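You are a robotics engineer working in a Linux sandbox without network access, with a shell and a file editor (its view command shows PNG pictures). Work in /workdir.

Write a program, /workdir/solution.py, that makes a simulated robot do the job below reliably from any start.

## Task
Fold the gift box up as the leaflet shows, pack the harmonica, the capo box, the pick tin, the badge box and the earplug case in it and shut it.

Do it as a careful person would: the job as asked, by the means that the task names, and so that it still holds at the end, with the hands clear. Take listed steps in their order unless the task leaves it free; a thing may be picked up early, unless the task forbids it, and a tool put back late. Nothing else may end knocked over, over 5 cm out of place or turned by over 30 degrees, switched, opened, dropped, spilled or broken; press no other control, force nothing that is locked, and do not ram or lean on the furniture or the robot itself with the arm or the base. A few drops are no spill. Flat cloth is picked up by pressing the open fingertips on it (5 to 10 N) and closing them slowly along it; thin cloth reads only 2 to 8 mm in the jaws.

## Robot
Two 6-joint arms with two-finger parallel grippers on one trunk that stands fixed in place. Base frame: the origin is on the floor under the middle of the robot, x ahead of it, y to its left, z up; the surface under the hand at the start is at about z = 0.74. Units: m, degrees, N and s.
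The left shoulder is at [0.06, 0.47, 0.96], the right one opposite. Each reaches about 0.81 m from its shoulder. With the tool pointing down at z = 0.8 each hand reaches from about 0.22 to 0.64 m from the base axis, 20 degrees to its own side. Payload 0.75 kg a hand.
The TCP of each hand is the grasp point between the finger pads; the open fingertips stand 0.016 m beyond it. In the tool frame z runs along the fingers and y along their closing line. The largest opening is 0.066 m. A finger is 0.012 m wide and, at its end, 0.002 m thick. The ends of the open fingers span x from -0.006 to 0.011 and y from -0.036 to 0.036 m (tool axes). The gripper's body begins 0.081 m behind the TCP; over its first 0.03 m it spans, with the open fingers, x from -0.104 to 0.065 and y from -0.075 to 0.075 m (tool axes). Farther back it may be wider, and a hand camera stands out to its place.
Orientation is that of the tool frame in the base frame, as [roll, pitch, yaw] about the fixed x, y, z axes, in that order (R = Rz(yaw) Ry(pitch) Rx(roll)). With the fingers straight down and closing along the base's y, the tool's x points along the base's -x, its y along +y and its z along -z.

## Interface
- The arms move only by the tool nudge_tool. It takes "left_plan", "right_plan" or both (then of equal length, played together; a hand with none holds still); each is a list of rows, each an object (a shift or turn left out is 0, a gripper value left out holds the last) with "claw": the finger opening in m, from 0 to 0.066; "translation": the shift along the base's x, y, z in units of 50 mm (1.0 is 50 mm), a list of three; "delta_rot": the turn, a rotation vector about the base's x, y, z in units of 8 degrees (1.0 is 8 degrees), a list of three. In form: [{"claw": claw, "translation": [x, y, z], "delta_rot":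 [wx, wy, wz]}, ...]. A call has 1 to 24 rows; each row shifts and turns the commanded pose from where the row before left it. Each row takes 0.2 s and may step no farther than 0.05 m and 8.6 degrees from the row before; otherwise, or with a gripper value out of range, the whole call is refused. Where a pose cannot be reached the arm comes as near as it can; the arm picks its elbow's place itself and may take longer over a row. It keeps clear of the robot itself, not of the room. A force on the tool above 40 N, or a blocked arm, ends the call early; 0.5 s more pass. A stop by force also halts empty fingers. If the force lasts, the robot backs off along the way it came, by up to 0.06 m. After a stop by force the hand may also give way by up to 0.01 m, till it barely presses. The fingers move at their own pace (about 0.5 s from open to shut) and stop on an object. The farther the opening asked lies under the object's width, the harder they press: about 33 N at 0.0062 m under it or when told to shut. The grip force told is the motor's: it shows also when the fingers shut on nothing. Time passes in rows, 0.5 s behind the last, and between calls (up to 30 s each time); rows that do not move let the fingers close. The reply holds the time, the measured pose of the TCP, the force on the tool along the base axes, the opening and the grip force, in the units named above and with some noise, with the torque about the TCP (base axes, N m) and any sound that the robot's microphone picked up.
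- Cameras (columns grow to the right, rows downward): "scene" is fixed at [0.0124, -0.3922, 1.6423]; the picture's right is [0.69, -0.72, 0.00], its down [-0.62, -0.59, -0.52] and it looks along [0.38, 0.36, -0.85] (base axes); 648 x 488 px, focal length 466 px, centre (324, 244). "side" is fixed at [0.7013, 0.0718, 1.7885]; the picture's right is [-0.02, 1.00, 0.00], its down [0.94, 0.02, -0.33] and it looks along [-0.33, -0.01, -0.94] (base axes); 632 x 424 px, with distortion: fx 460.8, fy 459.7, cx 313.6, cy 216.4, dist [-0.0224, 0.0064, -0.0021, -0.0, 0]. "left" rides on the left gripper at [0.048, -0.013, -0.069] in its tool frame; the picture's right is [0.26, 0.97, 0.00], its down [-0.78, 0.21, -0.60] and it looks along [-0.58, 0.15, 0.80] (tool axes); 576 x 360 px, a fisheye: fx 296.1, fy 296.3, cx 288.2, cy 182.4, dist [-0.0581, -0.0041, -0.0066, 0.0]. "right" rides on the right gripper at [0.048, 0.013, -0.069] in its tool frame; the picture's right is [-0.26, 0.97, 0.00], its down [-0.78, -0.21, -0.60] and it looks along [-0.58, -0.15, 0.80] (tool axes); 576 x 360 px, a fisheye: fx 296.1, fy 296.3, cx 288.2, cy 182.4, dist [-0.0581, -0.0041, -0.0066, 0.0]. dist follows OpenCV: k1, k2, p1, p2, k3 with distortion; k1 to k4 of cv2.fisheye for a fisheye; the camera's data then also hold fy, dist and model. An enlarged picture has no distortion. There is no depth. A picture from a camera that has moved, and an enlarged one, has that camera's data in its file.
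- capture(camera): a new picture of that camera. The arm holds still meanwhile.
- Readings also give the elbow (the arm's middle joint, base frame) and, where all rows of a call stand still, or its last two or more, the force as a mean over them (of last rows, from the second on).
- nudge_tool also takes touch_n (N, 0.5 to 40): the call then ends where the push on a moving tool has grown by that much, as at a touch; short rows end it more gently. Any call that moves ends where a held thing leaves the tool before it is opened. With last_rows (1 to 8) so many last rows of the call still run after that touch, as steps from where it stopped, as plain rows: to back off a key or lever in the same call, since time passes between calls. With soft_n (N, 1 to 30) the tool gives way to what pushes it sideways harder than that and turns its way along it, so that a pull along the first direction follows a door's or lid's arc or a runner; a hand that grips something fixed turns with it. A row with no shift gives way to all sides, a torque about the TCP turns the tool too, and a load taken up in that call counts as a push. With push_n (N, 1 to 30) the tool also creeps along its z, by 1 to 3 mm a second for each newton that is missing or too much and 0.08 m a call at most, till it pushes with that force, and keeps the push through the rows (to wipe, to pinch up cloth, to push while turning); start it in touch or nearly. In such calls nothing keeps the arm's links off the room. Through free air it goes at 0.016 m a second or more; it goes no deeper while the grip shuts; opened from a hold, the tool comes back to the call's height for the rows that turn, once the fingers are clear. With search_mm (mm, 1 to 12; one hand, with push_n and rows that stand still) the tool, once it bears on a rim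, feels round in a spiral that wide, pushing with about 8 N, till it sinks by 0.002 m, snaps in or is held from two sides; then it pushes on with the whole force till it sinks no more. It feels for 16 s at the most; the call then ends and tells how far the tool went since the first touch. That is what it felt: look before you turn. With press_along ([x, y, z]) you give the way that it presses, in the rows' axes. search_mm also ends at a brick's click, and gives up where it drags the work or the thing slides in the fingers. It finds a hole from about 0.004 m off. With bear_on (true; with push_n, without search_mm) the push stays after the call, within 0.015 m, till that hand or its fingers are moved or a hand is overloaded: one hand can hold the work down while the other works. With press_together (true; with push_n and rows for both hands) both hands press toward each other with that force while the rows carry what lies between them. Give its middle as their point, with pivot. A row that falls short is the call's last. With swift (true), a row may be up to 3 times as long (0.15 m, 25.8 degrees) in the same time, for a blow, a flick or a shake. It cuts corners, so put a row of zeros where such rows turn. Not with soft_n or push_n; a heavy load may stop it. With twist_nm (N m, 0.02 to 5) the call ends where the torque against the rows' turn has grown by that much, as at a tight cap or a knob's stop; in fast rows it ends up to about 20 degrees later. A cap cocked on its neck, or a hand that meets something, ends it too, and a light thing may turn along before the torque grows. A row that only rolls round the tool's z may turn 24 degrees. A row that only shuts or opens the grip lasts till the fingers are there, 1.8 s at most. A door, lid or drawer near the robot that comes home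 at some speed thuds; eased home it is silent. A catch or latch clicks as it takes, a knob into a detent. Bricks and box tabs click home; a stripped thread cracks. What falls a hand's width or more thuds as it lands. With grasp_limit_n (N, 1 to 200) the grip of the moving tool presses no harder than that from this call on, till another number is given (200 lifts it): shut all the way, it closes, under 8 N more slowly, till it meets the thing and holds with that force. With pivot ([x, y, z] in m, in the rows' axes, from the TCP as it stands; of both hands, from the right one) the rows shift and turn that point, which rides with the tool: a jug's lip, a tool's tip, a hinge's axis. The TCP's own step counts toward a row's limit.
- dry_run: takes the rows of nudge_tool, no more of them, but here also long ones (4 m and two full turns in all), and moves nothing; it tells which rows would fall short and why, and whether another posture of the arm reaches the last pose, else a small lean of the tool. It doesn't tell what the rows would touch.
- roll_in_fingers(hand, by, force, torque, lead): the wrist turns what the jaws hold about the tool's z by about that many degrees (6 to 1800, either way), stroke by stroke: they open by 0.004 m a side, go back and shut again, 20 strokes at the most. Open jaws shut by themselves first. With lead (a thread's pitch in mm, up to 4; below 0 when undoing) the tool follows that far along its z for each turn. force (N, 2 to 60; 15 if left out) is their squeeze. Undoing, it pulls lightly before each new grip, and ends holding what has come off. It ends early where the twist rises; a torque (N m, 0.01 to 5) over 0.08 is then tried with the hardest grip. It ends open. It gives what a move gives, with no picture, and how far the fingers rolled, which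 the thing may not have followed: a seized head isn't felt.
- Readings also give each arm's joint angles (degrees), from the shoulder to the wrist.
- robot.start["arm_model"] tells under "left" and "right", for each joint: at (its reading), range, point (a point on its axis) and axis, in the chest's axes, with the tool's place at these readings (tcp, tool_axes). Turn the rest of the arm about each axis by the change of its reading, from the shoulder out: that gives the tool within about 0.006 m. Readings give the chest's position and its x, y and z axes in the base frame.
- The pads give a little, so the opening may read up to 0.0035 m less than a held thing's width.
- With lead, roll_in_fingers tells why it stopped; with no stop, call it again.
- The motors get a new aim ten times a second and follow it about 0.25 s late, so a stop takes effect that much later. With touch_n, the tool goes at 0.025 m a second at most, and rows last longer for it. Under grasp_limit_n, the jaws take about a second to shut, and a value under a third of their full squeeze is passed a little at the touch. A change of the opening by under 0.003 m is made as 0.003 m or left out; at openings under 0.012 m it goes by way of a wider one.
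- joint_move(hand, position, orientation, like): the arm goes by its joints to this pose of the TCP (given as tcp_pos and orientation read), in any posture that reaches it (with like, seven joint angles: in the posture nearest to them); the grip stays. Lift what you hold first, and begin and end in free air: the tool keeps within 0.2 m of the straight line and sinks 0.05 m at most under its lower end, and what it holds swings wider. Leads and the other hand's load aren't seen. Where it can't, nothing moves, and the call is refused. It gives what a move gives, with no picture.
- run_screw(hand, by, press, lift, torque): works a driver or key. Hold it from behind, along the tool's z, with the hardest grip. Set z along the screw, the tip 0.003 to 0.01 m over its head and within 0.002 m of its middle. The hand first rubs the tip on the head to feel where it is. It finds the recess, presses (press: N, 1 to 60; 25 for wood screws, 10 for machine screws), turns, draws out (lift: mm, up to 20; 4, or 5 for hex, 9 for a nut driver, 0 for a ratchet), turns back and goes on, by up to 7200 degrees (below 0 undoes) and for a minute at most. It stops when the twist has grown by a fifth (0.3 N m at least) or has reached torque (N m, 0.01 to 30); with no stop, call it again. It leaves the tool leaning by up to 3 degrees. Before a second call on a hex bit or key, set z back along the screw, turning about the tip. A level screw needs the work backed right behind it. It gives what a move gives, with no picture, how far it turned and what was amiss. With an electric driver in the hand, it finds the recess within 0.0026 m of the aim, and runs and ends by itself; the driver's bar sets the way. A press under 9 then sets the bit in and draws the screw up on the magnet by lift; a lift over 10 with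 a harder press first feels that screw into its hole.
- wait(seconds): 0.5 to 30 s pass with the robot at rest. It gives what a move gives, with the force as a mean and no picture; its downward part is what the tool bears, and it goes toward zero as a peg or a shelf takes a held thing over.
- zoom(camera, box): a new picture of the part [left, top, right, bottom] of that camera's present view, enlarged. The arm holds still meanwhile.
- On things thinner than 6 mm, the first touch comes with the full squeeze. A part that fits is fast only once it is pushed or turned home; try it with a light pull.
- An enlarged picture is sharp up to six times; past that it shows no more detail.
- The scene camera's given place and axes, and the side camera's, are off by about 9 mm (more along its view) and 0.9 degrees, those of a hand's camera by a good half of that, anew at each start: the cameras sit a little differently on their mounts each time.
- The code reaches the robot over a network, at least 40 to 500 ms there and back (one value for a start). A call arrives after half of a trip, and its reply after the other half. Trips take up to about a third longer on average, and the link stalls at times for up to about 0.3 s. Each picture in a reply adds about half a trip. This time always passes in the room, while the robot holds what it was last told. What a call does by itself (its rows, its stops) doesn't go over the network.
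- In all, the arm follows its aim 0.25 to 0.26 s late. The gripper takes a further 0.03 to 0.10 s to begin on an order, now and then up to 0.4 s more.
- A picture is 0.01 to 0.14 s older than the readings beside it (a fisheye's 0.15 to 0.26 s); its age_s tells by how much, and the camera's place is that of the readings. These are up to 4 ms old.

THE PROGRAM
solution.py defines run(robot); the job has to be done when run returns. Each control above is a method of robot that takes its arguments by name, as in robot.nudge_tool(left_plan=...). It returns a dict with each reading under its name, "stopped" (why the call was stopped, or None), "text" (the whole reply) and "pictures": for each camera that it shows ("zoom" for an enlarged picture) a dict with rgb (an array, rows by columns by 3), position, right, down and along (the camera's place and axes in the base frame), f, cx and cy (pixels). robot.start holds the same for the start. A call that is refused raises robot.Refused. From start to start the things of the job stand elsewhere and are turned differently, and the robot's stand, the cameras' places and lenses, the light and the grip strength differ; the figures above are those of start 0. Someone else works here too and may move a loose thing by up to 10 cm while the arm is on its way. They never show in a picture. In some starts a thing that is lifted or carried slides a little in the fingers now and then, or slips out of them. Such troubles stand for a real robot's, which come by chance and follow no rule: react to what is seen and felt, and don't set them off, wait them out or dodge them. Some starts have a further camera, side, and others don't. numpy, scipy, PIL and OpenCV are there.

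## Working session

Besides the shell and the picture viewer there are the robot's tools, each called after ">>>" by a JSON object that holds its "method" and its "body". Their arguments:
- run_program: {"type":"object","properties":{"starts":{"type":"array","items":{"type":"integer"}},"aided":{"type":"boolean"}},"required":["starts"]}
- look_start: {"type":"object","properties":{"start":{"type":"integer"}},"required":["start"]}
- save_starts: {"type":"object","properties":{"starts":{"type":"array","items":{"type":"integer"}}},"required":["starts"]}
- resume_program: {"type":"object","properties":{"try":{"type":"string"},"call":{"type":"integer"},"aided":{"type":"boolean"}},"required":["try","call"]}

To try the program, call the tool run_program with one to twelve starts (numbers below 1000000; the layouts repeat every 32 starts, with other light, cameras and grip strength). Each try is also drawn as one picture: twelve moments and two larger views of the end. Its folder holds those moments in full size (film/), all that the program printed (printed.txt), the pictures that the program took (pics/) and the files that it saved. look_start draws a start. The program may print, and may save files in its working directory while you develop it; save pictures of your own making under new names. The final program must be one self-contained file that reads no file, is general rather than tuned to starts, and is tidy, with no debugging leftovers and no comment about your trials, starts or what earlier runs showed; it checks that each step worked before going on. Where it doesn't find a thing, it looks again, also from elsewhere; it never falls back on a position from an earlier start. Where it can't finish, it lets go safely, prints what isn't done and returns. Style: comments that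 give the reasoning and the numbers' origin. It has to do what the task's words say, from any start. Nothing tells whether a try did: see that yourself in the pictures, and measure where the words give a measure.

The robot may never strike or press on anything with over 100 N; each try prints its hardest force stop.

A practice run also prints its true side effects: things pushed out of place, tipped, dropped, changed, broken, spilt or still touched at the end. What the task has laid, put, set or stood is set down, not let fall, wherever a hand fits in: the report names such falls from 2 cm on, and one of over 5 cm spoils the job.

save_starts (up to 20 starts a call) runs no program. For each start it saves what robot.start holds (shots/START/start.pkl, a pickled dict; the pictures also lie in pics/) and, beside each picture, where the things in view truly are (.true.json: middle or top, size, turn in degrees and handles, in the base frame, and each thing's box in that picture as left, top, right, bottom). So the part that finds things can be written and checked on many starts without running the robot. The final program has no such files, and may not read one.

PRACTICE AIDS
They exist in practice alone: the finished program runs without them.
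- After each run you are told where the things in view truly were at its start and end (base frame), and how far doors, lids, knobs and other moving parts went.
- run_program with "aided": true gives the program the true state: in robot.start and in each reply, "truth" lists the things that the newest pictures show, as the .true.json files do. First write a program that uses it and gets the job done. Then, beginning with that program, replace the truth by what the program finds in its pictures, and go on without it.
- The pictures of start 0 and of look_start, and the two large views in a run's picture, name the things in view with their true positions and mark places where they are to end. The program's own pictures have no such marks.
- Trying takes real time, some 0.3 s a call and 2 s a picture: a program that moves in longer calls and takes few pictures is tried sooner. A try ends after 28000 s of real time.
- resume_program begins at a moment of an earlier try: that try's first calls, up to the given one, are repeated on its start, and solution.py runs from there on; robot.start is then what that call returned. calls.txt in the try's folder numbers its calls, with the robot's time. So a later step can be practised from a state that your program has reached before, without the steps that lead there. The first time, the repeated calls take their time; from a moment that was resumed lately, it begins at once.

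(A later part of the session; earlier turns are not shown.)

>>> {"method": "run_program", "body": {"starts": [97,109,111,114,117,118,119,120,122,101,139,140], "aided": true}}

```text
start 97: the program ran to its end; ended at 1884 s after 925 calls; force stops 0; side effects: none; picture: runs/076_start97/film.png
truly, at the start (base frame, m): gift box middle [0.45, -0.063, 0.741], turned 24.0 degrees; harmonica middle [0.62, -0.464, 0.75], turned 49.0 degrees; gift box inside top [0.449, -0.061, 0.743], turned 24.0 degrees; capo box middle [0.476, -0.323, 0.75], turned -115.0 degrees; pick tin middle [0.358, -0.316, 0.749], turned -62.0 degrees; badge box middle [0.475, 0.312, 0.749], turned 176.0 degrees; earplug case middle [0.435, 0.468, 0.75], turned 111.0 degrees; gift box lid middle [0.368, 0.121, 0.741], turned to -0.0 degrees (shut 90.0, open 0.0); gift box left lid wing middle [0.264, 0.079, 0.741], turned to 0.0 degrees (shut 90.0, open 0.0); gift box back wall middle [0.408, 0.032, 0.741], turned to -0.0 degrees (shut 90.0, open 0.0); gift box left back ear middle [0.296, -0.019, 0.741], turned to 0.0 degrees (shut 90.0, open 0.0); gift box left front ear middle [0.379, -0.206, 0.741], turned to -0.0 degrees (shut 90.0, open 0.0); gift box lid flap middle [0.331, 0.207, 0.741], turned to 0.0 degrees (shut 90.0, open 0.0); gift box right lid wing middle [0.47, 0.17, 0.741], turned to 0.0 degrees (shut 90.0, open 0.0); gift box left side middle [0.337, -0.113, 0.741], turned to 0.0 degrees (shut 90.0, open 0.0); gift box wall top middle [0.504, -0.185, 0.741], turned to -0.0 degrees (shut 90.0, open 0.0)
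truly, at the end (base frame, m): gift box middle [0.374, -0.007, 0.741], turned 0.0 degrees; harmonica middle [0.35, 0.04, 0.753], turned -1.0 degrees; gift box inside top [0.374, -0.005, 0.743], turned 0.0 degrees; capo box middle [0.339, 0.003, 0.753], turned 179.0 degrees; pick tin middle [0.423, -0.034, 0.752], turned 179.0 degrees; badge box middle [0.35, -0.048, 0.752], turned -180.0 degrees; earplug case middle [0.432, 0.03, 0.753], turned -19.0 degrees; gift box wall top middle [0.374, -0.08, 0.795], turned to 90.4 degrees (shut 90.0, open 0.0); gift box left front ear middle [0.307, -0.08, 0.768], turned to 89.6 degrees (shut 90.0, open 0.0); gift box front wall middle [0.374, -0.084, 0.768], turned to 89.5 degrees (shut 90.0, open 0.0); gift box left back ear middle [0.307, 0.067, 0.768], turned to 89.5 degrees (shut 90.0, open 0.0); gift box inner wall middle [0.374, -0.076, 0.768], turned to 88.8 degrees (shut 90.0, open 0.0); gift box lid flap middle [0.374, -0.072, 0.772], turned to 87.3 degrees (shut 90.0, open 0.0); gift box back wall middle [0.375, 0.071, 0.768], turned to 87.6 degrees (shut 90.0, open 0.0); gift box right front ear middle [0.441, -0.08, 0.768], turned to 89.6 degrees (shut 90.0, open 0.0); gift box right back ear middle [0.442, 0.067, 0.768], turned to 89.5 degrees (shut 90.0, open 0.0)
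truly, parts that move: gift box lid turns from 90 (shut) to 0 (open) degrees: -0 at the start, -0.5 to 92.4 on the way, 92.4 at the end; gift box left lid wing turns from 90 (shut) to 0 (open) degrees: 0 at the start, 0 to 159.2 on the way, 89.3 at the end; gift box back wall turns from 90 (shut) to 0 (open) degrees: -0 at the start, -1.7 to 90.5 on the way, 87.6 at the end; gift box left back ear turns from 90 (shut) to 0 (open) degrees: 0 at the start, -56.8 to 143.6 on the way, 89.5 at the end; gift box left front ear turns from 90 (shut) to 0 (open) degrees: -0 at the start, -56.5 to 143.1 on the way, 89.6 at the end; gift box lid flap turns from 90 (shut) to 0 (open) degrees: 0 at the start, 0 to 126.5 on the way, 87.3 at the end; gift box right lid wing turns from 90 (shut) to 0 (open) degrees: 0 at the start, 0 to 157.2 on the way, 93.3 at the end; gift box left side turns from 90 (shut) to 0 (open) degrees: 0 at the start, 0 to 155.6 on the way, 89.6 at the end
[0@0] [1@56] move the pick tin: the pick tin is not between the fingers
[2@148] raise the near side: not done yet
[3@392] [4@417] 467 !! ['heard: click, click']
[5@476] [6@509] [7@709] [8@755] [9@779] [10@805] [11@829] [12@851] [13@875] DONE 925

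start 109: the program ran to its end; ended at 2040 s after 931 calls; force stops 0; side effects: none; picture: runs/076_start109/film.png
truly, at the start (base frame, m): gift box middle [0.434, -0.078, 0.741], turned -12.0 degrees; harmonica middle [0.407, -0.31, 0.75], turned -90.0 degrees; gift box inside top [0.434, -0.076, 0.743], turned -12.0 degrees; capo box middle [0.509, -0.414, 0.75], turned -85.0 degrees; pick tin middle [0.36, -0.427, 0.749], turned 152.0 degrees; badge box middle [0.608, 0.318, 0.749], turned -131.0 degrees; earplug case middle [0.513, 0.337, 0.75], turned -117.0 degrees; gift box left back ear middle [0.336, 0.048, 0.741], turned to 0.0 degrees (shut 90.0, open 0.0); gift box left lid wing middle [0.368, 0.146, 0.741], turned to 0.0 degrees (shut 90.0, open 0.0); gift box inner wall middle [0.399, -0.237, 0.741], turned to -0.0 degrees (shut 90.0, open 0.0); gift box back wall middle [0.456, 0.023, 0.741], turned to 0.0 degrees (shut 90.0, open 0.0); gift box left side middle [0.314, -0.052, 0.741], turned to -0.0 degrees (shut 90.0, open 0.0); gift box lid middle [0.477, 0.119, 0.741], turned to 0.0 degrees (shut 90.0, open 0.0); gift box wall top middle [0.406, -0.208, 0.741], turned to -0.0 degrees (shut 90.0, open 0.0); gift box front wall middle [0.412, -0.179, 0.741], turned to -0.0 degrees (shut 90.0, open 0.0); gift box right front ear middle [0.532, -0.204, 0.741], turned to -0.0 degrees (shut 90.0, open 0.0)
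truly, at the end (base frame, m): gift box middle [0.386, -0.009, 0.741], turned 1.0 degrees; harmonica middle [0.355, 0.039, 0.753], turned 179.0 degrees; gift box inside top [0.386, -0.007, 0.743], turned 1.0 degrees; capo box middle [0.35, 0.006, 0.753], turned 177.0 degrees; pick tin middle [0.434, -0.034, 0.752], turned 1.0 degrees; badge box middle [0.35, -0.044, 0.752], turned -179.0 degrees; earplug case middle [0.437, 0.026, 0.753], turned 158.0 degrees; gift box wall top middle [0.387, -0.083, 0.795], turned to 89.0 degrees (shut 90.0, open 0.0); gift box left front ear middle [0.32, -0.084, 0.768], turned to 89.6 degrees (shut 90.0, open 0.0); gift box front wall middle [0.387, -0.086, 0.768], turned to 89.5 degrees (shut 90.0, open 0.0); gift box inner wall middle [0.387, -0.079, 0.769], turned to 90.2 degrees (shut 90.0, open 0.0); gift box left back ear middle [0.316, 0.063, 0.768], turned to 89.5 degrees (shut 90.0, open 0.0); gift box lid flap middle [0.387, -0.074, 0.772], turned to 87.4 degrees (shut 90.0, open 0.0); gift box back wall middle [0.384, 0.069, 0.768], turned to 87.6 degrees (shut 90.0, open 0.0); gift box right front ear middle [0.455, -0.081, 0.768], turned to 89.6 degrees (shut 90.0, open 0.0); gift box right back ear middle [0.451, 0.066, 0.768], turned to 89.5 degrees (shut 90.0, open 0.0)
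truly, parts that move: gift box left back ear turns from 90 (shut) to 0 (open) degrees: 0 at the start, -67.2 to 143.6 on the way, 89.5 at the end; gift box left lid wing turns from 90 (shut) to 0 (open) degrees: 0 at the start, 0 to 157.5 on the way, 89.2 at the end; gift box inner wall turns from 90 (shut) to 0 (open) degrees: -0 at the start, -0 to 130 on the way, 90.2 at the end; gift box back wall turns from 90 (shut) to 0 (open) degrees: 0 at the start, -1.5 to 91 on the way, 87.6 at the end; gift box left side turns from 90 (shut) to 0 (open) degrees: -0 at the start, -0 to 158.9 on the way, 89.5 at the end; gift box lid turns from 90 (shut) to 0 (open) degrees: 0 at the start, -1.9 to 92.3 on the way, 92.3 at the end; gift box wall top turns from 90 (shut) to 0 (open) degrees: -0 at the start, -1.1 to 92.3 on the way, 89 at the end; gift box front wall turns from 90 (shut) to 0 (open) degrees: -0 at the start, -0.1 to 90.6 on the way, 89.5 at the end
[0@0] [1@56] [2@120] [3@347] [4@372] 420 !! ['heard: click, click']
[5@429] [6@462] raise the near wing: not done yet
raise the flap: not done yet
[7@689] slide the box: not done yet
[8@752] [9@777] [10@803] [11@830] [12@856] [13@881] DONE 931

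start 111: the program ran to its end; ended at 1991 s after 916 calls; force stops 0; side effects: none; picture: runs/076_start111/film.png
truly, at the start (base frame, m): gift box middle [0.375, -0.082, 0.741], turned -28.0 degrees; harmonica middle [0.345, -0.407, 0.75], turned 31.0 degrees; gift box inside top [0.376, -0.081, 0.743], turned -28.0 degrees; capo box middle [0.364, -0.508, 0.75], turned -171.0 degrees; pick tin middle [0.627, -0.275, 0.749], turned -29.0 degrees; badge box middle [0.29, 0.407, 0.749], turned -104.0 degrees; earplug case middle [0.478, 0.298, 0.75], turned -164.0 degrees; gift box left back ear middle [0.315, 0.066, 0.741], turned to 0.0 degrees (shut 90.0, open 0.0); gift box right front ear middle [0.435, -0.23, 0.741], turned to -0.0 degrees (shut 90.0, open 0.0); gift box back wall middle [0.424, 0.009, 0.741], turned to -0.0 degrees (shut 90.0, open 0.0); gift box left side middle [0.267, -0.024, 0.741], turned to 0.0 degrees (shut 90.0, open 0.0); gift box left lid wing middle [0.373, 0.151, 0.741], turned to 0.0 degrees (shut 90.0, open 0.0); gift box lid middle [0.47, 0.095, 0.741], turned to 0.0 degrees (shut 90.0, open 0.0); gift box right side middle [0.484, -0.14, 0.741], turned to 0.0 degrees (shut 90.0, open 0.0); gift box wall top middle [0.312, -0.199, 0.741], turned to -0.0 degrees (shut 90.0, open 0.0); gift box front wall middle [0.326, -0.173, 0.741], turned to -0.0 degrees (shut 90.0, open 0.0)
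truly, at the end (base frame, m): gift box middle [0.379, -0.014, 0.741], turned 2.0 degrees; harmonica middle [0.353, 0.036, 0.753], turned -179.0 degrees; gift box inside top [0.379, -0.012, 0.743], turned 2.0 degrees; capo box middle [0.343, 0.003, 0.753], turned 180.0 degrees; pick tin middle [0.432, -0.035, 0.752], turned 1.0 degrees; badge box middle [0.355, -0.049, 0.752], turned 1.0 degrees; earplug case middle [0.433, 0.016, 0.753], turned -153.0 degrees; gift box wall top middle [0.381, -0.087, 0.795], turned to 90.5 degrees (shut 90.0, open 0.0); gift box left front ear middle [0.313, -0.089, 0.768], turned to 89.6 degrees (shut 90.0, open 0.0); gift box front wall middle [0.381, -0.091, 0.768], turned to 89.5 degrees (shut 90.0, open 0.0); gift box inner wall middle [0.381, -0.084, 0.768], turned to 88.8 degrees (shut 90.0, open 0.0); gift box lid flap middle [0.38, -0.079, 0.772], turned to 87.3 degrees (shut 90.0, open 0.0); gift box left back ear middle [0.309, 0.058, 0.768], turned to 89.5 degrees (shut 90.0, open 0.0); gift box right front ear middle [0.448, -0.085, 0.768], turned to 89.6 degrees (shut 90.0, open 0.0); gift box back wall middle [0.377, 0.064, 0.768], turned to 87.6 degrees (shut 90.0, open 0.0); gift box left side middle [0.282, -0.016, 0.768], turned to 89.3 degrees (shut 90.0, open 0.0)
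truly, parts that move: gift box left back ear turns from 90 (shut) to 0 (open) degrees: 0 at the start, -64.8 to 140.5 on the way, 89.5 at the end; gift box right front ear turns from 90 (shut) to 0 (open) degrees: -0 at the start, -68.3 to 144.8 on the way, 89.6 at the end; gift box back wall turns from 90 (shut) to 0 (open) degrees: -0 at the start, -1.6 to 90.6 on the way, 87.6 at the end; gift box left side turns from 90 (shut) to 0 (open) degrees: 0 at the start, 0 to 158.1 on the way, 89.3 at the end; gift box left lid wing turns from 90 (shut) to 0 (open) degrees: 0 at the start, 0 to 157.1 on the way, 89.2 at the end; gift box lid turns from 90 (shut) to 0 (open) degrees: 0 at the start, -0.5 to 92.4 on the way, 92.4 at the end; gift box right side turns from 90 (shut) to 0 (open) degrees: 0 at the start, 0 to 159.3 on the way, 89.7 at the end; gift box wall top turns from 90 (shut) to 0 (open) degrees: -0 at the start, -0.4 to 93.8 on the way, 90.5 at the end
[0@0] [1@60] [2@102] raise the near side: not done yet
raise the near side: not done yet
raise the near side: not done yet
raise the far side: not done yet
[3@376] [4@401] 451 !! ['heard: click, click']
[5@460] [6@493] [7@693] [8@739] [9@766] [10@789] [11@813] [12@842] [13@866] DONE 916

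start 114: the program ran to its end; ended at 2057 s after 905 calls; force stops 0; side effects: none; picture: runs/076_start114/film.png
truly, at the start (base frame, m): gift box middle [0.376, -0.088, 0.741], turned 19.0 degrees; harmonica middle [0.59, -0.317, 0.75], turned -15.0 degrees; gift box inside top [0.375, -0.086, 0.743], turned 19.0 degrees; capo box middle [0.485, -0.391, 0.75], turned -85.0 degrees; pick tin middle [0.363, -0.396, 0.749], turned 58.0 degrees; badge box middle [0.323, 0.286, 0.749], turned 31.0 degrees; earplug case middle [0.518, 0.291, 0.75], turned -108.0 degrees; gift box lid middle [0.31, 0.102, 0.741], turned to -0.0 degrees (shut 90.0, open 0.0); gift box left front ear middle [0.293, -0.225, 0.741], turned to -0.0 degrees (shut 90.0, open 0.0); gift box wall top middle [0.42, -0.214, 0.741], turned to -0.0 degrees (shut 90.0, open 0.0); gift box front wall middle [0.41, -0.186, 0.741], turned to -0.0 degrees (shut 90.0, open 0.0); gift box left lid wing middle [0.203, 0.069, 0.741], turned to 0.0 degrees (shut 90.0, open 0.0); gift box inner wall middle [0.429, -0.242, 0.741], turned to -0.0 degrees (shut 90.0, open 0.0); gift box back wall middle [0.342, 0.01, 0.741], turned to -0.0 degrees (shut 90.0, open 0.0); gift box lid flap middle [0.28, 0.19, 0.741], turned to 0.0 degrees (shut 90.0, open 0.0); gift box left back ear middle [0.226, -0.031, 0.741], turned to 0.0 degrees (shut 90.0, open 0.0)
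truly, at the end (base frame, m): gift box middle [0.377, -0.009, 0.741], turned 0.0 degrees; harmonica middle [0.351, 0.038, 0.753], turned 1.0 degrees; gift box inside top [0.377, -0.007, 0.743], turned 0.0 degrees; capo box middle [0.339, 0.0, 0.753], turned -180.0 degrees; pick tin middle [0.42, -0.033, 0.752], turned 179.0 degrees; badge box middle [0.347, -0.051, 0.752], turned -180.0 degrees; earplug case middle [0.433, 0.025, 0.753], turned -170.0 degrees; gift box wall top middle [0.377, -0.082, 0.795], turned to 87.0 degrees (shut 90.0, open 0.0); gift box left front ear middle [0.309, -0.083, 0.768], turned to 89.6 degrees (shut 90.0, open 0.0); gift box front wall middle [0.377, -0.086, 0.768], turned to 89.5 degrees (shut 90.0, open 0.0); gift box inner wall middle [0.377, -0.078, 0.769], turned to 92.2 degrees (shut 90.0, open 0.0); gift box lid flap middle [0.377, -0.074, 0.772], turned to 87.4 degrees (shut 90.0, open 0.0); gift box left back ear middle [0.309, 0.064, 0.768], turned to 89.4 degrees (shut 90.0, open 0.0); gift box back wall middle [0.376, 0.069, 0.768], turned to 87.6 degrees (shut 90.0, open 0.0); gift box right front ear middle [0.444, -0.082, 0.768], turned to 89.6 degrees (shut 90.0, open 0.0); gift box right back ear middle [0.443, 0.065, 0.768], turned to 89.5 degrees (shut 90.0, open 0.0)
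truly, parts that move: gift box lid turns from 90 (shut) to 0 (open) degrees: -0 at the start, -0.8 to 92.3 on the way, 92.3 at the end; gift box left front ear turns from 90 (shut) to 0 (open) degrees: -0 at the start, -62.3 to 143.7 on the way, 89.6 at the end; gift box wall top turns from 90 (shut) to 0 (open) degrees: -0 at the start, -2 to 93.8 on the way, 87 at the end; gift box front wall turns from 90 (shut) to 0 (open) degrees: -0 at the start, -0.1 to 90.6 on the way, 89.5 at the end; gift box left lid wing turns from 90 (shut) to 0 (open) degrees: 0 at the start, 0 to 159 on the way, 89.7 at the end; gift box inner wall turns from 90 (shut) to 0 (open) degrees: -0 at the start, -0 to 126.8 on the way, 92.2 at the end; gift box back wall turns from 90 (shut) to 0 (open) degrees: -0 at the start, -2.2 to 90.6 on the way, 87.6 at the end; gift box lid flap turns from 90 (shut) to 0 (open) degrees: 0 at the start, 0 to 127 on the way, 87.4 at the end
[0@0] [1@60] [2@142] [3@371] [4@396] 444 !! ['heard: click, click']
[5@452] [6@485] [7@686] [8@732] [9@759] [10@785] [11@805] [12@830] [13@855] DONE 905

start 117: the program ran to its end; ended at 2260 s after 1029 calls; force stops 0; side effects: none; picture: runs/076_start117/film.png
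truly, at the start (base frame, m): gift box middle [0.465, -0.058, 0.741], turned 7.0 degrees; harmonica middle [0.619, -0.331, 0.75], turned 37.0 degrees; gift box inside top [0.465, -0.057, 0.743], turned 7.0 degrees; capo box middle [0.359, -0.414, 0.75], turned 85.0 degrees; pick tin middle [0.452, -0.371, 0.749], turned 171.0 degrees; badge box middle [0.494, 0.349, 0.749], turned -172.0 degrees; earplug case middle [0.333, 0.372, 0.75], turned -48.0 degrees; gift box left back ear middle [0.331, 0.028, 0.741], turned to 0.0 degrees (shut 90.0, open 0.0); gift box left lid wing middle [0.329, 0.131, 0.741], turned to 0.0 degrees (shut 90.0, open 0.0); gift box back wall middle [0.453, 0.044, 0.741], turned to -0.0 degrees (shut 90.0, open 0.0); gift box left front ear middle [0.356, -0.175, 0.741], turned to -0.0 degrees (shut 90.0, open 0.0); gift box lid middle [0.44, 0.141, 0.741], turned to 0.0 degrees (shut 90.0, open 0.0); gift box left side middle [0.343, -0.074, 0.741], turned to 0.0 degrees (shut 90.0, open 0.0); gift box inner wall middle [0.485, -0.22, 0.741], turned to -0.0 degrees (shut 90.0, open 0.0); gift box wall top middle [0.482, -0.19, 0.741], turned to -0.0 degrees (shut 90.0, open 0.0); gift box front wall middle [0.478, -0.161, 0.741], turned to -0.0 degrees (shut 90.0, open 0.0)
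truly, at the end (base frame, m): gift box middle [0.373, -0.01, 0.741], turned 2.0 degrees; harmonica middle [0.342, 0.036, 0.753], turned -179.0 degrees; gift box inside top [0.373, -0.008, 0.743], turned 2.0 degrees; capo box middle [0.334, 0.003, 0.753], turned 1.0 degrees; pick tin middle [0.424, -0.033, 0.752], turned 2.0 degrees; badge box middle [0.352, -0.047, 0.752], turned -178.0 degrees; earplug case middle [0.427, 0.026, 0.753], turned 10.0 degrees; gift box wall top middle [0.375, -0.083, 0.795], turned to 90.4 degrees (shut 90.0, open 0.0); gift box left front ear middle [0.308, -0.085, 0.768], turned to 89.6 degrees (shut 90.0, open 0.0); gift box front wall middle [0.376, -0.087, 0.768], turned to 89.5 degrees (shut 90.0, open 0.0); gift box inner wall middle [0.375, -0.079, 0.768], turned to 88.8 degrees (shut 90.0, open 0.0); gift box lid flap middle [0.375, -0.075, 0.772], turned to 87.2 degrees (shut 90.0, open 0.0); gift box left back ear middle [0.304, 0.062, 0.768], turned to 89.5 degrees (shut 90.0, open 0.0); gift box back wall middle [0.371, 0.068, 0.768], turned to 87.7 degrees (shut 90.0, open 0.0); gift box right front ear middle [0.443, -0.081, 0.768], turned to 89.6 degrees (shut 90.0, open 0.0); gift box right back ear middle [0.439, 0.066, 0.768], turned to 89.5 degrees (shut 90.0, open 0.0)
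truly, parts that move: gift box left back ear turns from 90 (shut) to 0 (open) degrees: 0 at the start, -78.8 to 141.3 on the way, 89.5 at the end; gift box left lid wing turns from 90 (shut) to 0 (open) degrees: 0 at the start, 0 to 159.4 on the way, 89.1 at the end; gift box back wall turns from 90 (shut) to 0 (open) degrees: -0 at the start, -2.3 to 91 on the way, 87.7 at the end; gift box left front ear turns from 90 (shut) to 0 (open) degrees: -0 at the start, -78.8 to 144.1 on the way, 89.6 at the end; gift box lid turns from 90 (shut) to 0 (open) degrees: 0 at the start, -2.9 to 92.5 on the way, 92.5 at the end; gift box left side turns from 90 (shut) to 0 (open) degrees: 0 at the start, 0 to 163 on the way, 89.4 at the end; gift box inner wall turns from 90 (shut) to 0 (open) degrees: -0 at the start, -0 to 127 on the way, 88.8 at the end; gift box wall top turns from 90 (shut) to 0 (open) degrees: -0 at the start, -2.5 to 93.9 on the way, 90.4 at the end
[0@0] [1@60] [2@105] 266 !! ['stopped in row 13 (right hand): the held thing left the tool']
raise the inner: stopped in row 13 (right hand): the held thing left the tool; the commanded pose is now the measured one
stand the near side up: not done yet
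stand the near side up: not done yet
[3@388] [4@413] 459 !! ['heard: click, click']
[5@467] [6@500] raise the far wing: not done yet
raise the far wing: not done yet
raise the far wing: not done yet
raise the flap: not done yet
[7@784] [8@830] 844 fit 0.00 moved [0. 0.] off [ 3.7 -0. ] 0.6 
[9@858] [10@883] 894 !! ['stopped in row 6 (right hand): the held thing left the tool;']
move the pick tin: stopped in row 6 (right hand): the held thing left the tool; the commanded pose is now the measured one
[11@929] [12@954] [13@979] DONE 1029

start 118: the program ran to its end; ended at 1997 s after 923 calls; force stops 0; side effects: none; picture: runs/076_start118/film.png
truly, at the start (base frame, m): gift box middle [0.416, -0.112, 0.741], turned 22.0 degrees; harmonica middle [0.612, -0.356, 0.75], turned -111.0 degrees; gift box inside top [0.415, -0.11, 0.743], turned 22.0 degrees; capo box middle [0.471, -0.401, 0.75], turned 64.0 degrees; pick tin middle [0.376, -0.442, 0.749], turned 51.0 degrees; badge box middle [0.342, 0.383, 0.749], turned 129.0 degrees; earplug case middle [0.573, 0.208, 0.75], turned -147.0 degrees; gift box lid middle [0.34, 0.074, 0.741], turned to 0.0 degrees (shut 90.0, open 0.0); gift box back wall middle [0.377, -0.016, 0.741], turned to -0.0 degrees (shut 90.0, open 0.0); gift box left lid wing middle [0.235, 0.035, 0.741], turned to 0.0 degrees (shut 90.0, open 0.0); gift box right lid wing middle [0.443, 0.12, 0.741], turned to 0.0 degrees (shut 90.0, open 0.0); gift box lid flap middle [0.305, 0.161, 0.741], turned to 0.0 degrees (shut 90.0, open 0.0); gift box left back ear middle [0.263, -0.064, 0.741], turned to 0.0 degrees (shut 90.0, open 0.0); gift box right back ear middle [0.491, 0.03, 0.741], turned to 0.0 degrees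 (shut 90.0, open 0.0); gift box left front ear middle [0.341, -0.253, 0.741], turned to -0.0 degrees (shut 90.0, open 0.0); gift box inner wall middle [0.478, -0.262, 0.741], turned to -0.0 degrees (shut 90.0, open 0.0)
truly, at the end (base frame, m): gift box middle [0.368, -0.01, 0.741], turned 0.0 degrees; harmonica middle [0.341, 0.037, 0.753], turned -178.0 degrees; gift box inside top [0.368, -0.008, 0.743], turned 0.0 degrees; capo box middle [0.334, 0.003, 0.753], turned 1.0 degrees; pick tin middle [0.418, -0.037, 0.752], turned 1.0 degrees; badge box middle [0.337, -0.049, 0.752], turned 0.0 degrees; earplug case middle [0.424, 0.023, 0.753], turned -173.0 degrees; gift box wall top middle [0.368, -0.083, 0.795], turned to 90.2 degrees (shut 90.0, open 0.0); gift box left front ear middle [0.301, -0.083, 0.768], turned to 89.6 degrees (shut 90.0, open 0.0); gift box front wall middle [0.368, -0.087, 0.768], turned to 89.5 degrees (shut 90.0, open 0.0); gift box inner wall middle [0.368, -0.079, 0.768], turned to 89.0 degrees (shut 90.0, open 0.0); gift box lid flap middle [0.368, -0.075, 0.772], turned to 87.3 degrees (shut 90.0, open 0.0); gift box left back ear middle [0.302, 0.064, 0.768], turned to 89.5 degrees (shut 90.0, open 0.0); gift box back wall middle [0.369, 0.068, 0.768], turned to 87.7 degrees (shut 90.0, open 0.0); gift box right front ear middle [0.435, -0.083, 0.768], turned to 89.6 degrees (shut 90.0, open 0.0); gift box right back ear middle [0.436, 0.063, 0.768], turned to 89.5 degrees (shut 90.0, open 0.0)
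truly, parts that move: gift box lid turns from 90 (shut) to 0 (open) degrees: 0 at the start, -0.8 to 92.5 on the way, 92.5 at the end; gift box back wall turns from 90 (shut) to 0 (open) degrees: -0 at the start, -2.1 to 90.6 on the way, 87.7 at the end; gift box left lid wing turns from 90 (shut) to 0 (open) degrees: 0 at the start, 0 to 158 on the way, 89.3 at the end; gift box right lid wing turns from 90 (shut) to 0 (open) degrees: 0 at the start, 0 to 165.6 on the way, 98.6 at the end; gift box lid flap turns from 90 (shut) to 0 (open) degrees: 0 at the start, 0 to 128.1 on the way, 87.3 at the end; gift box left back ear turns from 90 (shut) to 0 (open) degrees: 0 at the start, -65.3 to 143.4 on the way, 89.5 at the end; gift box right back ear turns from 90 (shut) to 0 (open) degrees: 0 at the start, -70.4 to 154.8 on the way, 89.5 at the end; gift box left front ear turns from 90 (shut) to 0 (open) degrees: -0 at the start, -65 to 143.1 on the way, 89.6 at the end
[0@0] [1@60] [2@106] [3@341] [4@366] 413 !! ['heard: click, click']
[5@421] [6@454] raise the far wing: not done yet
[7@683] [8@729] move the harmonica: the harmonica is not between the fingers
[9@775] [10@801] [11@826] 838 fit 0.00 moved [0. 0.] off [7.5 0. ] 0.3 
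[12@851] [13@873] DONE 923

start 119: the program ran to its end; ended at 1915 s after 940 calls; force stops 0; side effects: none; picture: runs/076_start119/film.png
truly, at the start (base frame, m): gift box middle [0.388, -0.06, 0.741], turned -4.0 degrees; harmonica middle [0.428, -0.369, 0.75], turned -20.0 degrees; gift box inside top [0.388, -0.059, 0.743], turned -4.0 degrees; capo box middle [0.598, -0.346, 0.75], turned 98.0 degrees; pick tin middle [0.325, -0.477, 0.749], turned 149.0 degrees; badge box middle [0.291, 0.298, 0.749], turned 172.0 degrees; earplug case middle [0.473, 0.441, 0.75], turned -24.0 degrees; gift box back wall middle [0.395, 0.043, 0.741], turned to -0.0 degrees (shut 90.0, open 0.0); gift box left back ear middle [0.273, 0.051, 0.741], turned to 0.0 degrees (shut 90.0, open 0.0); gift box lid middle [0.403, 0.14, 0.741], turned to 0.0 degrees (shut 90.0, open 0.0); gift box left lid wing middle [0.291, 0.152, 0.741], turned to 0.0 degrees (shut 90.0, open 0.0); gift box inner wall middle [0.375, -0.222, 0.741], turned to -0.0 degrees (shut 90.0, open 0.0); gift box left side middle [0.265, -0.051, 0.741], turned to 0.0 degrees (shut 90.0, open 0.0); gift box lid flap middle [0.41, 0.234, 0.741], turned to 0.0 degrees (shut 90.0, open 0.0); gift box wall top middle [0.378, -0.193, 0.741], turned to -0.0 degrees (shut 90.0, open 0.0); gift box right lid wing middle [0.515, 0.135, 0.741], turned to 0.0 degrees (shut 90.0, open 0.0)
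truly, at the end (base frame, m): gift box middle [0.383, -0.002, 0.741], turned 4.0 degrees; harmonica middle [0.352, 0.042, 0.753], turned -176.0 degrees; gift box inside top [0.383, 0.0, 0.743], turned 4.0 degrees; capo box middle [0.346, 0.008, 0.753], turned 7.0 degrees; pick tin middle [0.427, -0.026, 0.752], turned 3.0 degrees; badge box middle [0.353, -0.041, 0.752], turned 4.0 degrees; earplug case middle [0.435, 0.024, 0.753], turned -99.0 degrees; gift box left front ear middle [0.321, -0.081, 0.768], turned to 89.6 degrees (shut 90.0, open 0.0); gift box wall top middle [0.389, -0.075, 0.795], turned to 89.0 degrees (shut 90.0, open 0.0); gift box front wall middle [0.389, -0.079, 0.768], turned to 89.5 degrees (shut 90.0, open 0.0); gift box left back ear middle [0.31, 0.066, 0.768], turned to 89.4 degrees (shut 90.0, open 0.0); gift box inner wall middle [0.388, -0.072, 0.769], turned to 90.2 degrees (shut 90.0, open 0.0); gift box lid flap middle [0.388, -0.067, 0.772], turned to 87.4 degrees (shut 90.0, open 0.0); gift box back wall middle [0.377, 0.075, 0.768], turned to 87.7 degrees (shut 90.0, open 0.0); gift box right back ear middle [0.444, 0.076, 0.768], turned to 89.5 degrees (shut 90.0, open 0.0); gift box right front ear middle [0.456, -0.07, 0.768], turned to 89.6 degrees (shut 90.0, open 0.0)
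truly, parts that move: gift box back wall turns from 90 (shut) to 0 (open) degrees: -0 at the start, -2.2 to 90.6 on the way, 87.7 at the end; gift box left back ear turns from 90 (shut) to 0 (open) degrees: 0 at the start, -65.5 to 137.5 on the way, 89.4 at the end; gift box lid turns from 90 (shut) to 0 (open) degrees: 0 at the start, -1 to 92.4 on the way, 92.4 at the end; gift box left lid wing turns from 90 (shut) to 0 (open) degrees: 0 at the start, 0 to 156 on the way, 89.4 at the end; gift box inner wall turns from 90 (shut) to 0 (open) degrees: -0 at the start, -0 to 126.1 on the way, 90.2 at the end; gift box left side turns from 90 (shut) to 0 (open) degrees: 0 at the start, 0 to 158.3 on the way, 89.3 at the end; gift box lid flap turns from 90 (shut) to 0 (open) degrees: 0 at the start, 0 to 128.3 on the way, 87.4 at the end; gift box wall top turns from 90 (shut) to 0 (open) degrees: -0 at the start, -0.3 to 93.8 on the way, 89 at the end
[0@0] [1@60] [2@106] raise the near side: not done yet
[3@357] [4@382] 428 !! ['heard: click, click']
[5@436] [6@469] raise the far wing: not done yet
raise the flap: not done yet
[7@713] [8@759] 770 fit 0.00 moved [0. 0.] off [ 1.4 -4.7] 0.7 
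[9@784] [10@807] [11@834] [12@862] [13@890] DONE 940

start 120: the program ran to its end; ended at 1955 s after 913 calls; force stops 1, the hardest at 40 N; side effects: none; picture: runs/076_start120/film.png
truly, at the start (base frame, m): gift box middle [0.458, -0.068, 0.741], turned -13.0 degrees; harmonica middle [0.586, -0.312, 0.75], turned 12.0 degrees; gift box inside top [0.459, -0.066, 0.743], turned -13.0 degrees; capo box middle [0.698, -0.431, 0.75], turned 20.0 degrees; pick tin middle [0.484, -0.401, 0.749], turned 142.0 degrees; badge box middle [0.471, 0.347, 0.749], turned 137.0 degrees; earplug case middle [0.609, 0.317, 0.75], turned -131.0 degrees; gift box inner wall middle [0.423, -0.226, 0.741], turned to -0.0 degrees (shut 90.0, open 0.0); gift box wall top middle [0.429, -0.198, 0.741], turned to -0.0 degrees (shut 90.0, open 0.0); gift box left back ear middle [0.361, 0.059, 0.741], turned to 0.0 degrees (shut 90.0, open 0.0); gift box left side middle [0.338, -0.041, 0.741], turned to 0.0 degrees (shut 90.0, open 0.0); gift box front wall middle [0.436, -0.169, 0.741], turned to -0.0 degrees (shut 90.0, open 0.0); gift box right front ear middle [0.556, -0.195, 0.741], turned to -0.0 degrees (shut 90.0, open 0.0); gift box left lid wing middle [0.394, 0.156, 0.741], turned to 0.0 degrees (shut 90.0, open 0.0); gift box left front ear middle [0.316, -0.141, 0.741], turned to -0.0 degrees (shut 90.0, open 0.0); gift box back wall middle [0.481, 0.033, 0.741], turned to -0.0 degrees (shut 90.0, open 0.0)
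truly, at the end (base frame, m): gift box middle [0.378, -0.009, 0.741], turned 2.0 degrees; harmonica middle [0.352, 0.038, 0.753], turned -4.0 degrees; gift box inside top [0.378, -0.007, 0.743], turned 2.0 degrees; capo box middle [0.342, 0.003, 0.753], turned 1.0 degrees; pick tin middle [0.425, -0.035, 0.752], turned -176.0 degrees; badge box middle [0.351, -0.049, 0.752], turned -177.0 degrees; earplug case middle [0.43, 0.02, 0.753], turned -178.0 degrees; gift box left front ear middle [0.313, -0.085, 0.768], turned to 89.6 degrees (shut 90.0, open 0.0); gift box wall top middle [0.381, -0.082, 0.795], turned to 90.5 degrees (shut 90.0, open 0.0); gift box front wall middle [0.381, -0.086, 0.768], turned to 89.5 degrees (shut 90.0, open 0.0); gift box inner wall middle [0.38, -0.078, 0.768], turned to 88.7 degrees (shut 90.0, open 0.0); gift box lid flap middle [0.38, -0.074, 0.772], turned to 87.3 degrees (shut 90.0, open 0.0); gift box left back ear middle [0.307, 0.062, 0.768], turned to 89.5 degrees (shut 90.0, open 0.0); gift box back wall middle [0.374, 0.069, 0.768], turned to 87.6 degrees (shut 90.0, open 0.0); gift box right front ear middle [0.448, -0.079, 0.768], turned to 89.6 degrees (shut 90.0, open 0.0); gift box right back ear middle [0.442, 0.067, 0.768], turned to 89.5 degrees (shut 90.0, open 0.0)
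truly, parts that move: gift box inner wall turns from 90 (shut) to 0 (open) degrees: -0 at the start, -0 to 128 on the way, 88.7 at the end; gift box wall top turns from 90 (shut) to 0 (open) degrees: -0 at the start, -0.1 to 93.8 on the way, 90.5 at the end; gift box left back ear turns from 90 (shut) to 0 (open) degrees: 0 at the start, -59 to 141.1 on the way, 89.5 at the end; gift box left side turns from 90 (shut) to 0 (open) degrees: 0 at the start, 0 to 156.3 on the way, 89.3 at the end; gift box front wall turns from 90 (shut) to 0 (open) degrees: -0 at the start, -0.1 to 90.6 on the way, 89.5 at the end; gift box right front ear turns from 90 (shut) to 0 (open) degrees: -0 at the start, -73.9 to 144.1 on the way, 89.6 at the end; gift box left lid wing turns from 90 (shut) to 0 (open) degrees: 0 at the start, 0 to 158.5 on the way, 90 at the end; gift box left front ear turns from 90 (shut) to 0 (open) degrees: -0 at the start, -58.7 to 143.7 on the way, 89.6 at the end
[0@0] [1@52] [2@96] 209 !! ['stopped in row 1 (right hand): the force on the tool passed ']
raise the far side: not done yet
[3@347] [4@372] 422 !! ['heard: click, click']
[5@431] [6@464] raise the near wing: not done yet
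[7@676] [8@722] [9@747] [10@772] 781 !! ['stopped in row 5 (right hand): the held thing left the tool;']
move the pick tin: stopped in row 5 (right hand): the held thing left the tool; the commanded pose is now the measured one
[11@813] [12@838] [13@863] DONE 913

start 122: the program ran to its end; ended at 2149 s after 916 calls; force stops 0; side effects: none; picture: runs/076_start122/film.png
truly, at the start (base frame, m): gift box middle [0.417, -0.044, 0.741], turned 19.0 degrees; harmonica middle [0.599, -0.434, 0.75], turned -175.0 degrees; gift box inside top [0.417, -0.043, 0.743], turned 19.0 degrees; capo box middle [0.711, -0.323, 0.75], turned 78.0 degrees; pick tin middle [0.58, -0.311, 0.749], turned -17.0 degrees; badge box middle [0.513, 0.322, 0.749], turned -178.0 degrees; earplug case middle [0.439, 0.408, 0.75], turned -167.0 degrees; gift box lid middle [0.351, 0.146, 0.741], turned to -0.0 degrees (shut 90.0, open 0.0); gift box back wall middle [0.384, 0.053, 0.741], turned to -0.0 degrees (shut 90.0, open 0.0); gift box left lid wing middle [0.244, 0.112, 0.741], turned to 0.0 degrees (shut 90.0, open 0.0); gift box left back ear middle [0.268, 0.012, 0.741], turned to 0.0 degrees (shut 90.0, open 0.0); gift box lid flap middle [0.321, 0.234, 0.741], turned to 0.0 degrees (shut 90.0, open 0.0); gift box right lid wing middle [0.456, 0.186, 0.741], turned to 0.0 degrees (shut 90.0, open 0.0); gift box right back ear middle [0.5, 0.093, 0.741], turned to 0.0 degrees (shut 90.0, open 0.0); gift box inner wall middle [0.471, -0.198, 0.741], turned to -0.0 degrees (shut 90.0, open 0.0); gift box wall top middle [0.461, -0.17, 0.741], turned to -0.0 degrees (shut 90.0, open 0.0)
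truly, at the end (base frame, m): gift box middle [0.377, -0.013, 0.741], turned 0.0 degrees; harmonica middle [0.351, 0.036, 0.753], turned 176.0 degrees; gift box inside top [0.377, -0.011, 0.743], turned 0.0 degrees; capo box middle [0.341, -0.003, 0.753], turned 1.0 degrees; pick tin middle [0.423, -0.039, 0.752], turned -1.0 degrees; badge box middle [0.348, -0.051, 0.752], turned 2.0 degrees; earplug case middle [0.433, 0.019, 0.753], turned 108.0 degrees; gift box wall top middle [0.377, -0.086, 0.795], turned to 88.8 degrees (shut 90.0, open 0.0); gift box left front ear middle [0.309, -0.086, 0.768], turned to 89.6 degrees (shut 90.0, open 0.0); gift box front wall middle [0.377, -0.089, 0.768], turned to 89.5 degrees (shut 90.0, open 0.0); gift box inner wall middle [0.377, -0.082, 0.769], turned to 90.4 degrees (shut 90.0, open 0.0); gift box lid flap middle [0.377, -0.078, 0.773], turned to 87.5 degrees (shut 90.0, open 0.0); gift box left back ear middle [0.31, 0.061, 0.768], turned to 89.4 degrees (shut 90.0, open 0.0); gift box back wall middle [0.377, 0.065, 0.768], turned to 87.6 degrees (shut 90.0, open 0.0); gift box right front ear middle [0.444, -0.086, 0.768], turned to 89.6 degrees (shut 90.0, open 0.0); gift box right back ear middle [0.445, 0.061, 0.768], turned to 89.5 degrees (shut 90.0, open 0.0)
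truly, parts that move: gift box lid turns from 90 (shut) to 0 (open) degrees: -0 at the start, -1 to 92.3 on the way, 92.3 at the end; gift box back wall turns from 90 (shut) to 0 (open) degrees: -0 at the start, -2.1 to 90.5 on the way, 87.6 at the end; gift box left lid wing turns from 90 (shut) to 0 (open) degrees: 0 at the start, 0 to 158.1 on the way, 90.1 at the end; gift box left back ear turns from 90 (shut) to 0 (open) degrees: 0 at the start, -62.6 to 139.1 on the way, 89.4 at the end; gift box lid flap turns from 90 (shut) to 0 (open) degrees: 0 at the start, 0 to 126.7 on the way, 87.5 at the end; gift box right lid wing turns from 90 (shut) to 0 (open) degrees: 0 at the start, 0 to 160.5 on the way, 95.4 at the end; gift box right back ear turns from 90 (shut) to 0 (open) degrees: 0 at the start, -75.1 to 155.2 on the way, 89.5 at the end; gift box inner wall turns from 90 (shut) to 0 (open) degrees: -0 at the start, -0 to 128.1 on the way, 90.4 at the end
[0@0] [1@52] [2@76] [3@299] [4@324] 373 !! ['heard: click, click']
[5@381] [6@414] raise the near wing: not done yet
slide the box: not done yet
[7@665] [8@711] [9@734] move the capo box: the capo box is not between the fingers
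[10@787] [11@811] [12@840] [13@865] DONE 916

start 101: the program ran to its end; ended at 1846 s after 902 calls; force stops 0; side effects: none; picture: runs/076_start101/film.png
truly, at the start (base frame, m): gift box middle [0.384, -0.014, 0.741], turned -16.0 degrees; harmonica middle [0.455, -0.48, 0.75], turned -107.0 degrees; gift box inside top [0.384, -0.012, 0.743], turned -16.0 degrees; capo box middle [0.234, -0.354, 0.75], turned 21.0 degrees; pick tin middle [0.454, -0.331, 0.749], turned 71.0 degrees; badge box middle [0.254, 0.323, 0.749], turned -8.0 degrees; earplug case middle [0.374, 0.481, 0.75], turned -135.0 degrees; gift box left side middle [0.266, 0.02, 0.741], turned to 0.0 degrees (shut 90.0, open 0.0); gift box left back ear middle [0.294, 0.119, 0.741], turned to 0.0 degrees (shut 90.0, open 0.0); gift box back wall middle [0.413, 0.085, 0.741], turned to -0.0 degrees (shut 90.0, open 0.0); gift box right front ear middle [0.474, -0.146, 0.741], turned to -0.0 degrees (shut 90.0, open 0.0); gift box inner wall middle [0.339, -0.17, 0.741], turned to -0.0 degrees (shut 90.0, open 0.0); gift box left front ear middle [0.237, -0.078, 0.741], turned to -0.0 degrees (shut 90.0, open 0.0); gift box left lid wing middle [0.333, 0.214, 0.741], turned to 0.0 degrees (shut 90.0, open 0.0); gift box wall top middle [0.347, -0.142, 0.741], turned to -0.0 degrees (shut 90.0, open 0.0); gift box front wall middle [0.355, -0.113, 0.741], turned to -0.0 degrees (shut 90.0, open 0.0)
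truly, at the end (base frame, m): gift box middle [0.379, -0.01, 0.741], turned 2.0 degrees; harmonica middle [0.35, 0.035, 0.753], turned -176.0 degrees; gift box inside top [0.379, -0.008, 0.743], turned 2.0 degrees; capo box middle [0.34, -0.002, 0.753], turned -179.0 degrees; pick tin middle [0.426, -0.033, 0.752], turned 3.0 degrees; badge box middle [0.352, -0.055, 0.752], turned -178.0 degrees; earplug case middle [0.435, 0.023, 0.753], turned 97.0 degrees; gift box left front ear middle [0.314, -0.086, 0.768], turned to 89.6 degrees (shut 90.0, open 0.0); gift box wall top middle [0.382, -0.084, 0.795], turned to 90.4 degrees (shut 90.0, open 0.0); gift box front wall middle [0.382, -0.087, 0.768], turned to 89.5 degrees (shut 90.0, open 0.0); gift box inner wall middle [0.382, -0.08, 0.768], turned to 88.9 degrees (shut 90.0, open 0.0); gift box lid flap middle [0.381, -0.075, 0.772], turned to 87.3 degrees (shut 90.0, open 0.0); gift box left back ear middle [0.309, 0.061, 0.768], turned to 89.5 degrees (shut 90.0, open 0.0); gift box back wall middle [0.376, 0.067, 0.768], turned to 87.6 degrees (shut 90.0, open 0.0); gift box right front ear middle [0.449, -0.081, 0.768], turned to 89.6 degrees (shut 90.0, open 0.0); gift box right back ear middle [0.443, 0.066, 0.768], turned to 89.5 degrees (shut 90.0, open 0.0)
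truly, parts that move: gift box left side turns from 90 (shut) to 0 (open) degrees: 0 at the start, 0 to 157.4 on the way, 89.6 at the end; gift box left back ear turns from 90 (shut) to 0 (open) degrees: 0 at the start, -62.6 to 142.6 on the way, 89.5 at the end; gift box back wall turns from 90 (shut) to 0 (open) degrees: -0 at the start, -1.3 to 90.6 on the way, 87.6 at the end; gift box right front ear turns from 90 (shut) to 0 (open) degrees: -0 at the start, -71.9 to 144.6 on the way, 89.6 at the end; gift box inner wall turns from 90 (shut) to 0 (open) degrees: -0 at the start, -0 to 126.8 on the way, 88.9 at the end; gift box left front ear turns from 90 (shut) to 0 (open) degrees: -0 at the start, -62.3 to 143.9 on the way, 89.6 at the end; gift box left lid wing turns from 90 (shut) to 0 (open) degrees: 0 at the start, 0 to 158.5 on the way, 89.5 at the end; gift box wall top turns from 90 (shut) to 0 (open) degrees: -0 at the start, -0.1 to 93.8 on the way, 90.4 at the end
[0@0] [1@60] [2@106] raise the near side: not done yet
[3@349] [4@374] 423 !! ['heard: click, click']
[5@431] [6@464] [7@677] [8@723] [9@750] [10@776] [11@801] [12@827] [13@852] DONE 902

start 139: the program ran to its end; ended at 3195 s after 1701 calls; force stops 0; side effects: gift earplugs was dropped, not set down; earplug case was let fall 19 cm into its place; picture: runs/076_start139/film.png
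truly, at the start (base frame, m): gift box middle [0.341, -0.051, 0.741], turned 25.0 degrees; harmonica middle [0.368, -0.439, 0.75], turned 80.0 degrees; gift box inside top [0.34, -0.05, 0.743], turned 25.0 degrees; capo box middle [0.542, -0.295, 0.75], turned -102.0 degrees; pick tin middle [0.255, -0.318, 0.749], turned 55.0 degrees; badge box middle [0.381, 0.385, 0.749], turned 78.0 degrees; earplug case middle [0.469, 0.343, 0.75], turned 127.0 degrees; gift box back wall middle [0.297, 0.043, 0.741], turned to -0.0 degrees (shut 90.0, open 0.0); gift box right back ear middle [0.409, 0.094, 0.741], turned to 0.0 degrees (shut 90.0, open 0.0); gift box right lid wing middle [0.356, 0.182, 0.741], turned to 0.0 degrees (shut 90.0, open 0.0); gift box lid middle [0.255, 0.131, 0.741], turned to -0.0 degrees (shut 90.0, open 0.0); gift box right side middle [0.452, 0.001, 0.741], turned to -0.0 degrees (shut 90.0, open 0.0); gift box left back ear middle [0.186, -0.01, 0.741], turned to 0.0 degrees (shut 90.0, open 0.0); gift box lid flap middle [0.216, 0.216, 0.741], turned to 0.0 degrees (shut 90.0, open 0.0); gift box left lid wing middle [0.152, 0.087, 0.741], turned to 0.0 degrees (shut 90.0, open 0.0); gift box left side middle [0.229, -0.103, 0.741], turned to 0.0 degrees (shut 90.0, open 0.0)
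truly, at the end (base frame, m): gift box middle [0.391, -0.063, 0.741], turned 3.0 degrees; harmonica middle [0.36, -0.014, 0.753], turned 1.0 degrees; gift box inside top [0.391, -0.062, 0.743], turned 3.0 degrees; capo box middle [0.358, -0.055, 0.753], turned 179.0 degrees; pick tin middle [0.439, -0.086, 0.752], turned -178.0 degrees; badge box middle [0.341, -0.05, 0.772], turned -5.0 degrees; earplug case middle [0.371, 0.01, 0.765], turned -4.0 degrees; gift box lid flap middle [0.379, 0.194, 0.833], turned to 75.5 degrees (shut 90.0, open 0.0); gift box left lid wing middle [0.29, 0.121, 0.807], turned to 89.1 degrees (shut 90.0, open 0.0); gift box left front ear middle [0.327, -0.14, 0.768], turned to 89.6 degrees (shut 90.0, open 0.0); gift box wall top middle [0.395, -0.137, 0.795], turned to 89.9 degrees (shut 90.0, open 0.0); gift box front wall middle [0.395, -0.14, 0.768], turned to 89.5 degrees (shut 90.0, open 0.0); gift box inner wall middle [0.394, -0.133, 0.768], turned to 89.4 degrees (shut 90.0, open 0.0); gift box lid middle [0.382, 0.129, 0.787], turned to -2.1 degrees (shut 90.0, open 0.0); gift box right front ear middle [0.462, -0.134, 0.768], turned to 89.6 degrees (shut 90.0, open 0.0); gift box left side middle [0.294, -0.068, 0.768], turned to 89.2 degrees (shut 90.0, open 0.0)
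truly, parts that move: gift box back wall turns from 90 (shut) to 0 (open) degrees: -0 at the start, -1.7 to 90.6 on the way, 22.4 at the end; gift box right back ear turns from 90 (shut) to 0 (open) degrees: 0 at the start, -70.2 to 156 on the way, 93.7 at the end; gift box right lid wing turns from 90 (shut) to 0 (open) degrees: 0 at the start, 0 to 160 on the way, 94.4 at the end; gift box lid turns from 90 (shut) to 0 (open) degrees: -0 at the start, -3.2 to 10.6 on the way, -2.1 at the end; gift box right side turns from 90 (shut) to 0 (open) degrees: -0 at the start, -0 to 159.8 on the way, 89.6 at the end; gift box left back ear turns from 90 (shut) to 0 (open) degrees: 0 at the start, -52.1 to 140.5 on the way, 83.3 at the end; gift box lid flap turns from 90 (shut) to 0 (open) degrees: 0 at the start, 0 to 127.4 on the way, 75.5 at the end; gift box left lid wing turns from 90 (shut) to 0 (open) degrees: 0 at the start, 0 to 155.4 on the way, 89.1 at the end
[0@0] [1@56] [2@77] slide the box: not done yet
slide the box: not done yet
raise the near side: not done yet
[3@349] [4@374] 424 !! ['heard: click, click']
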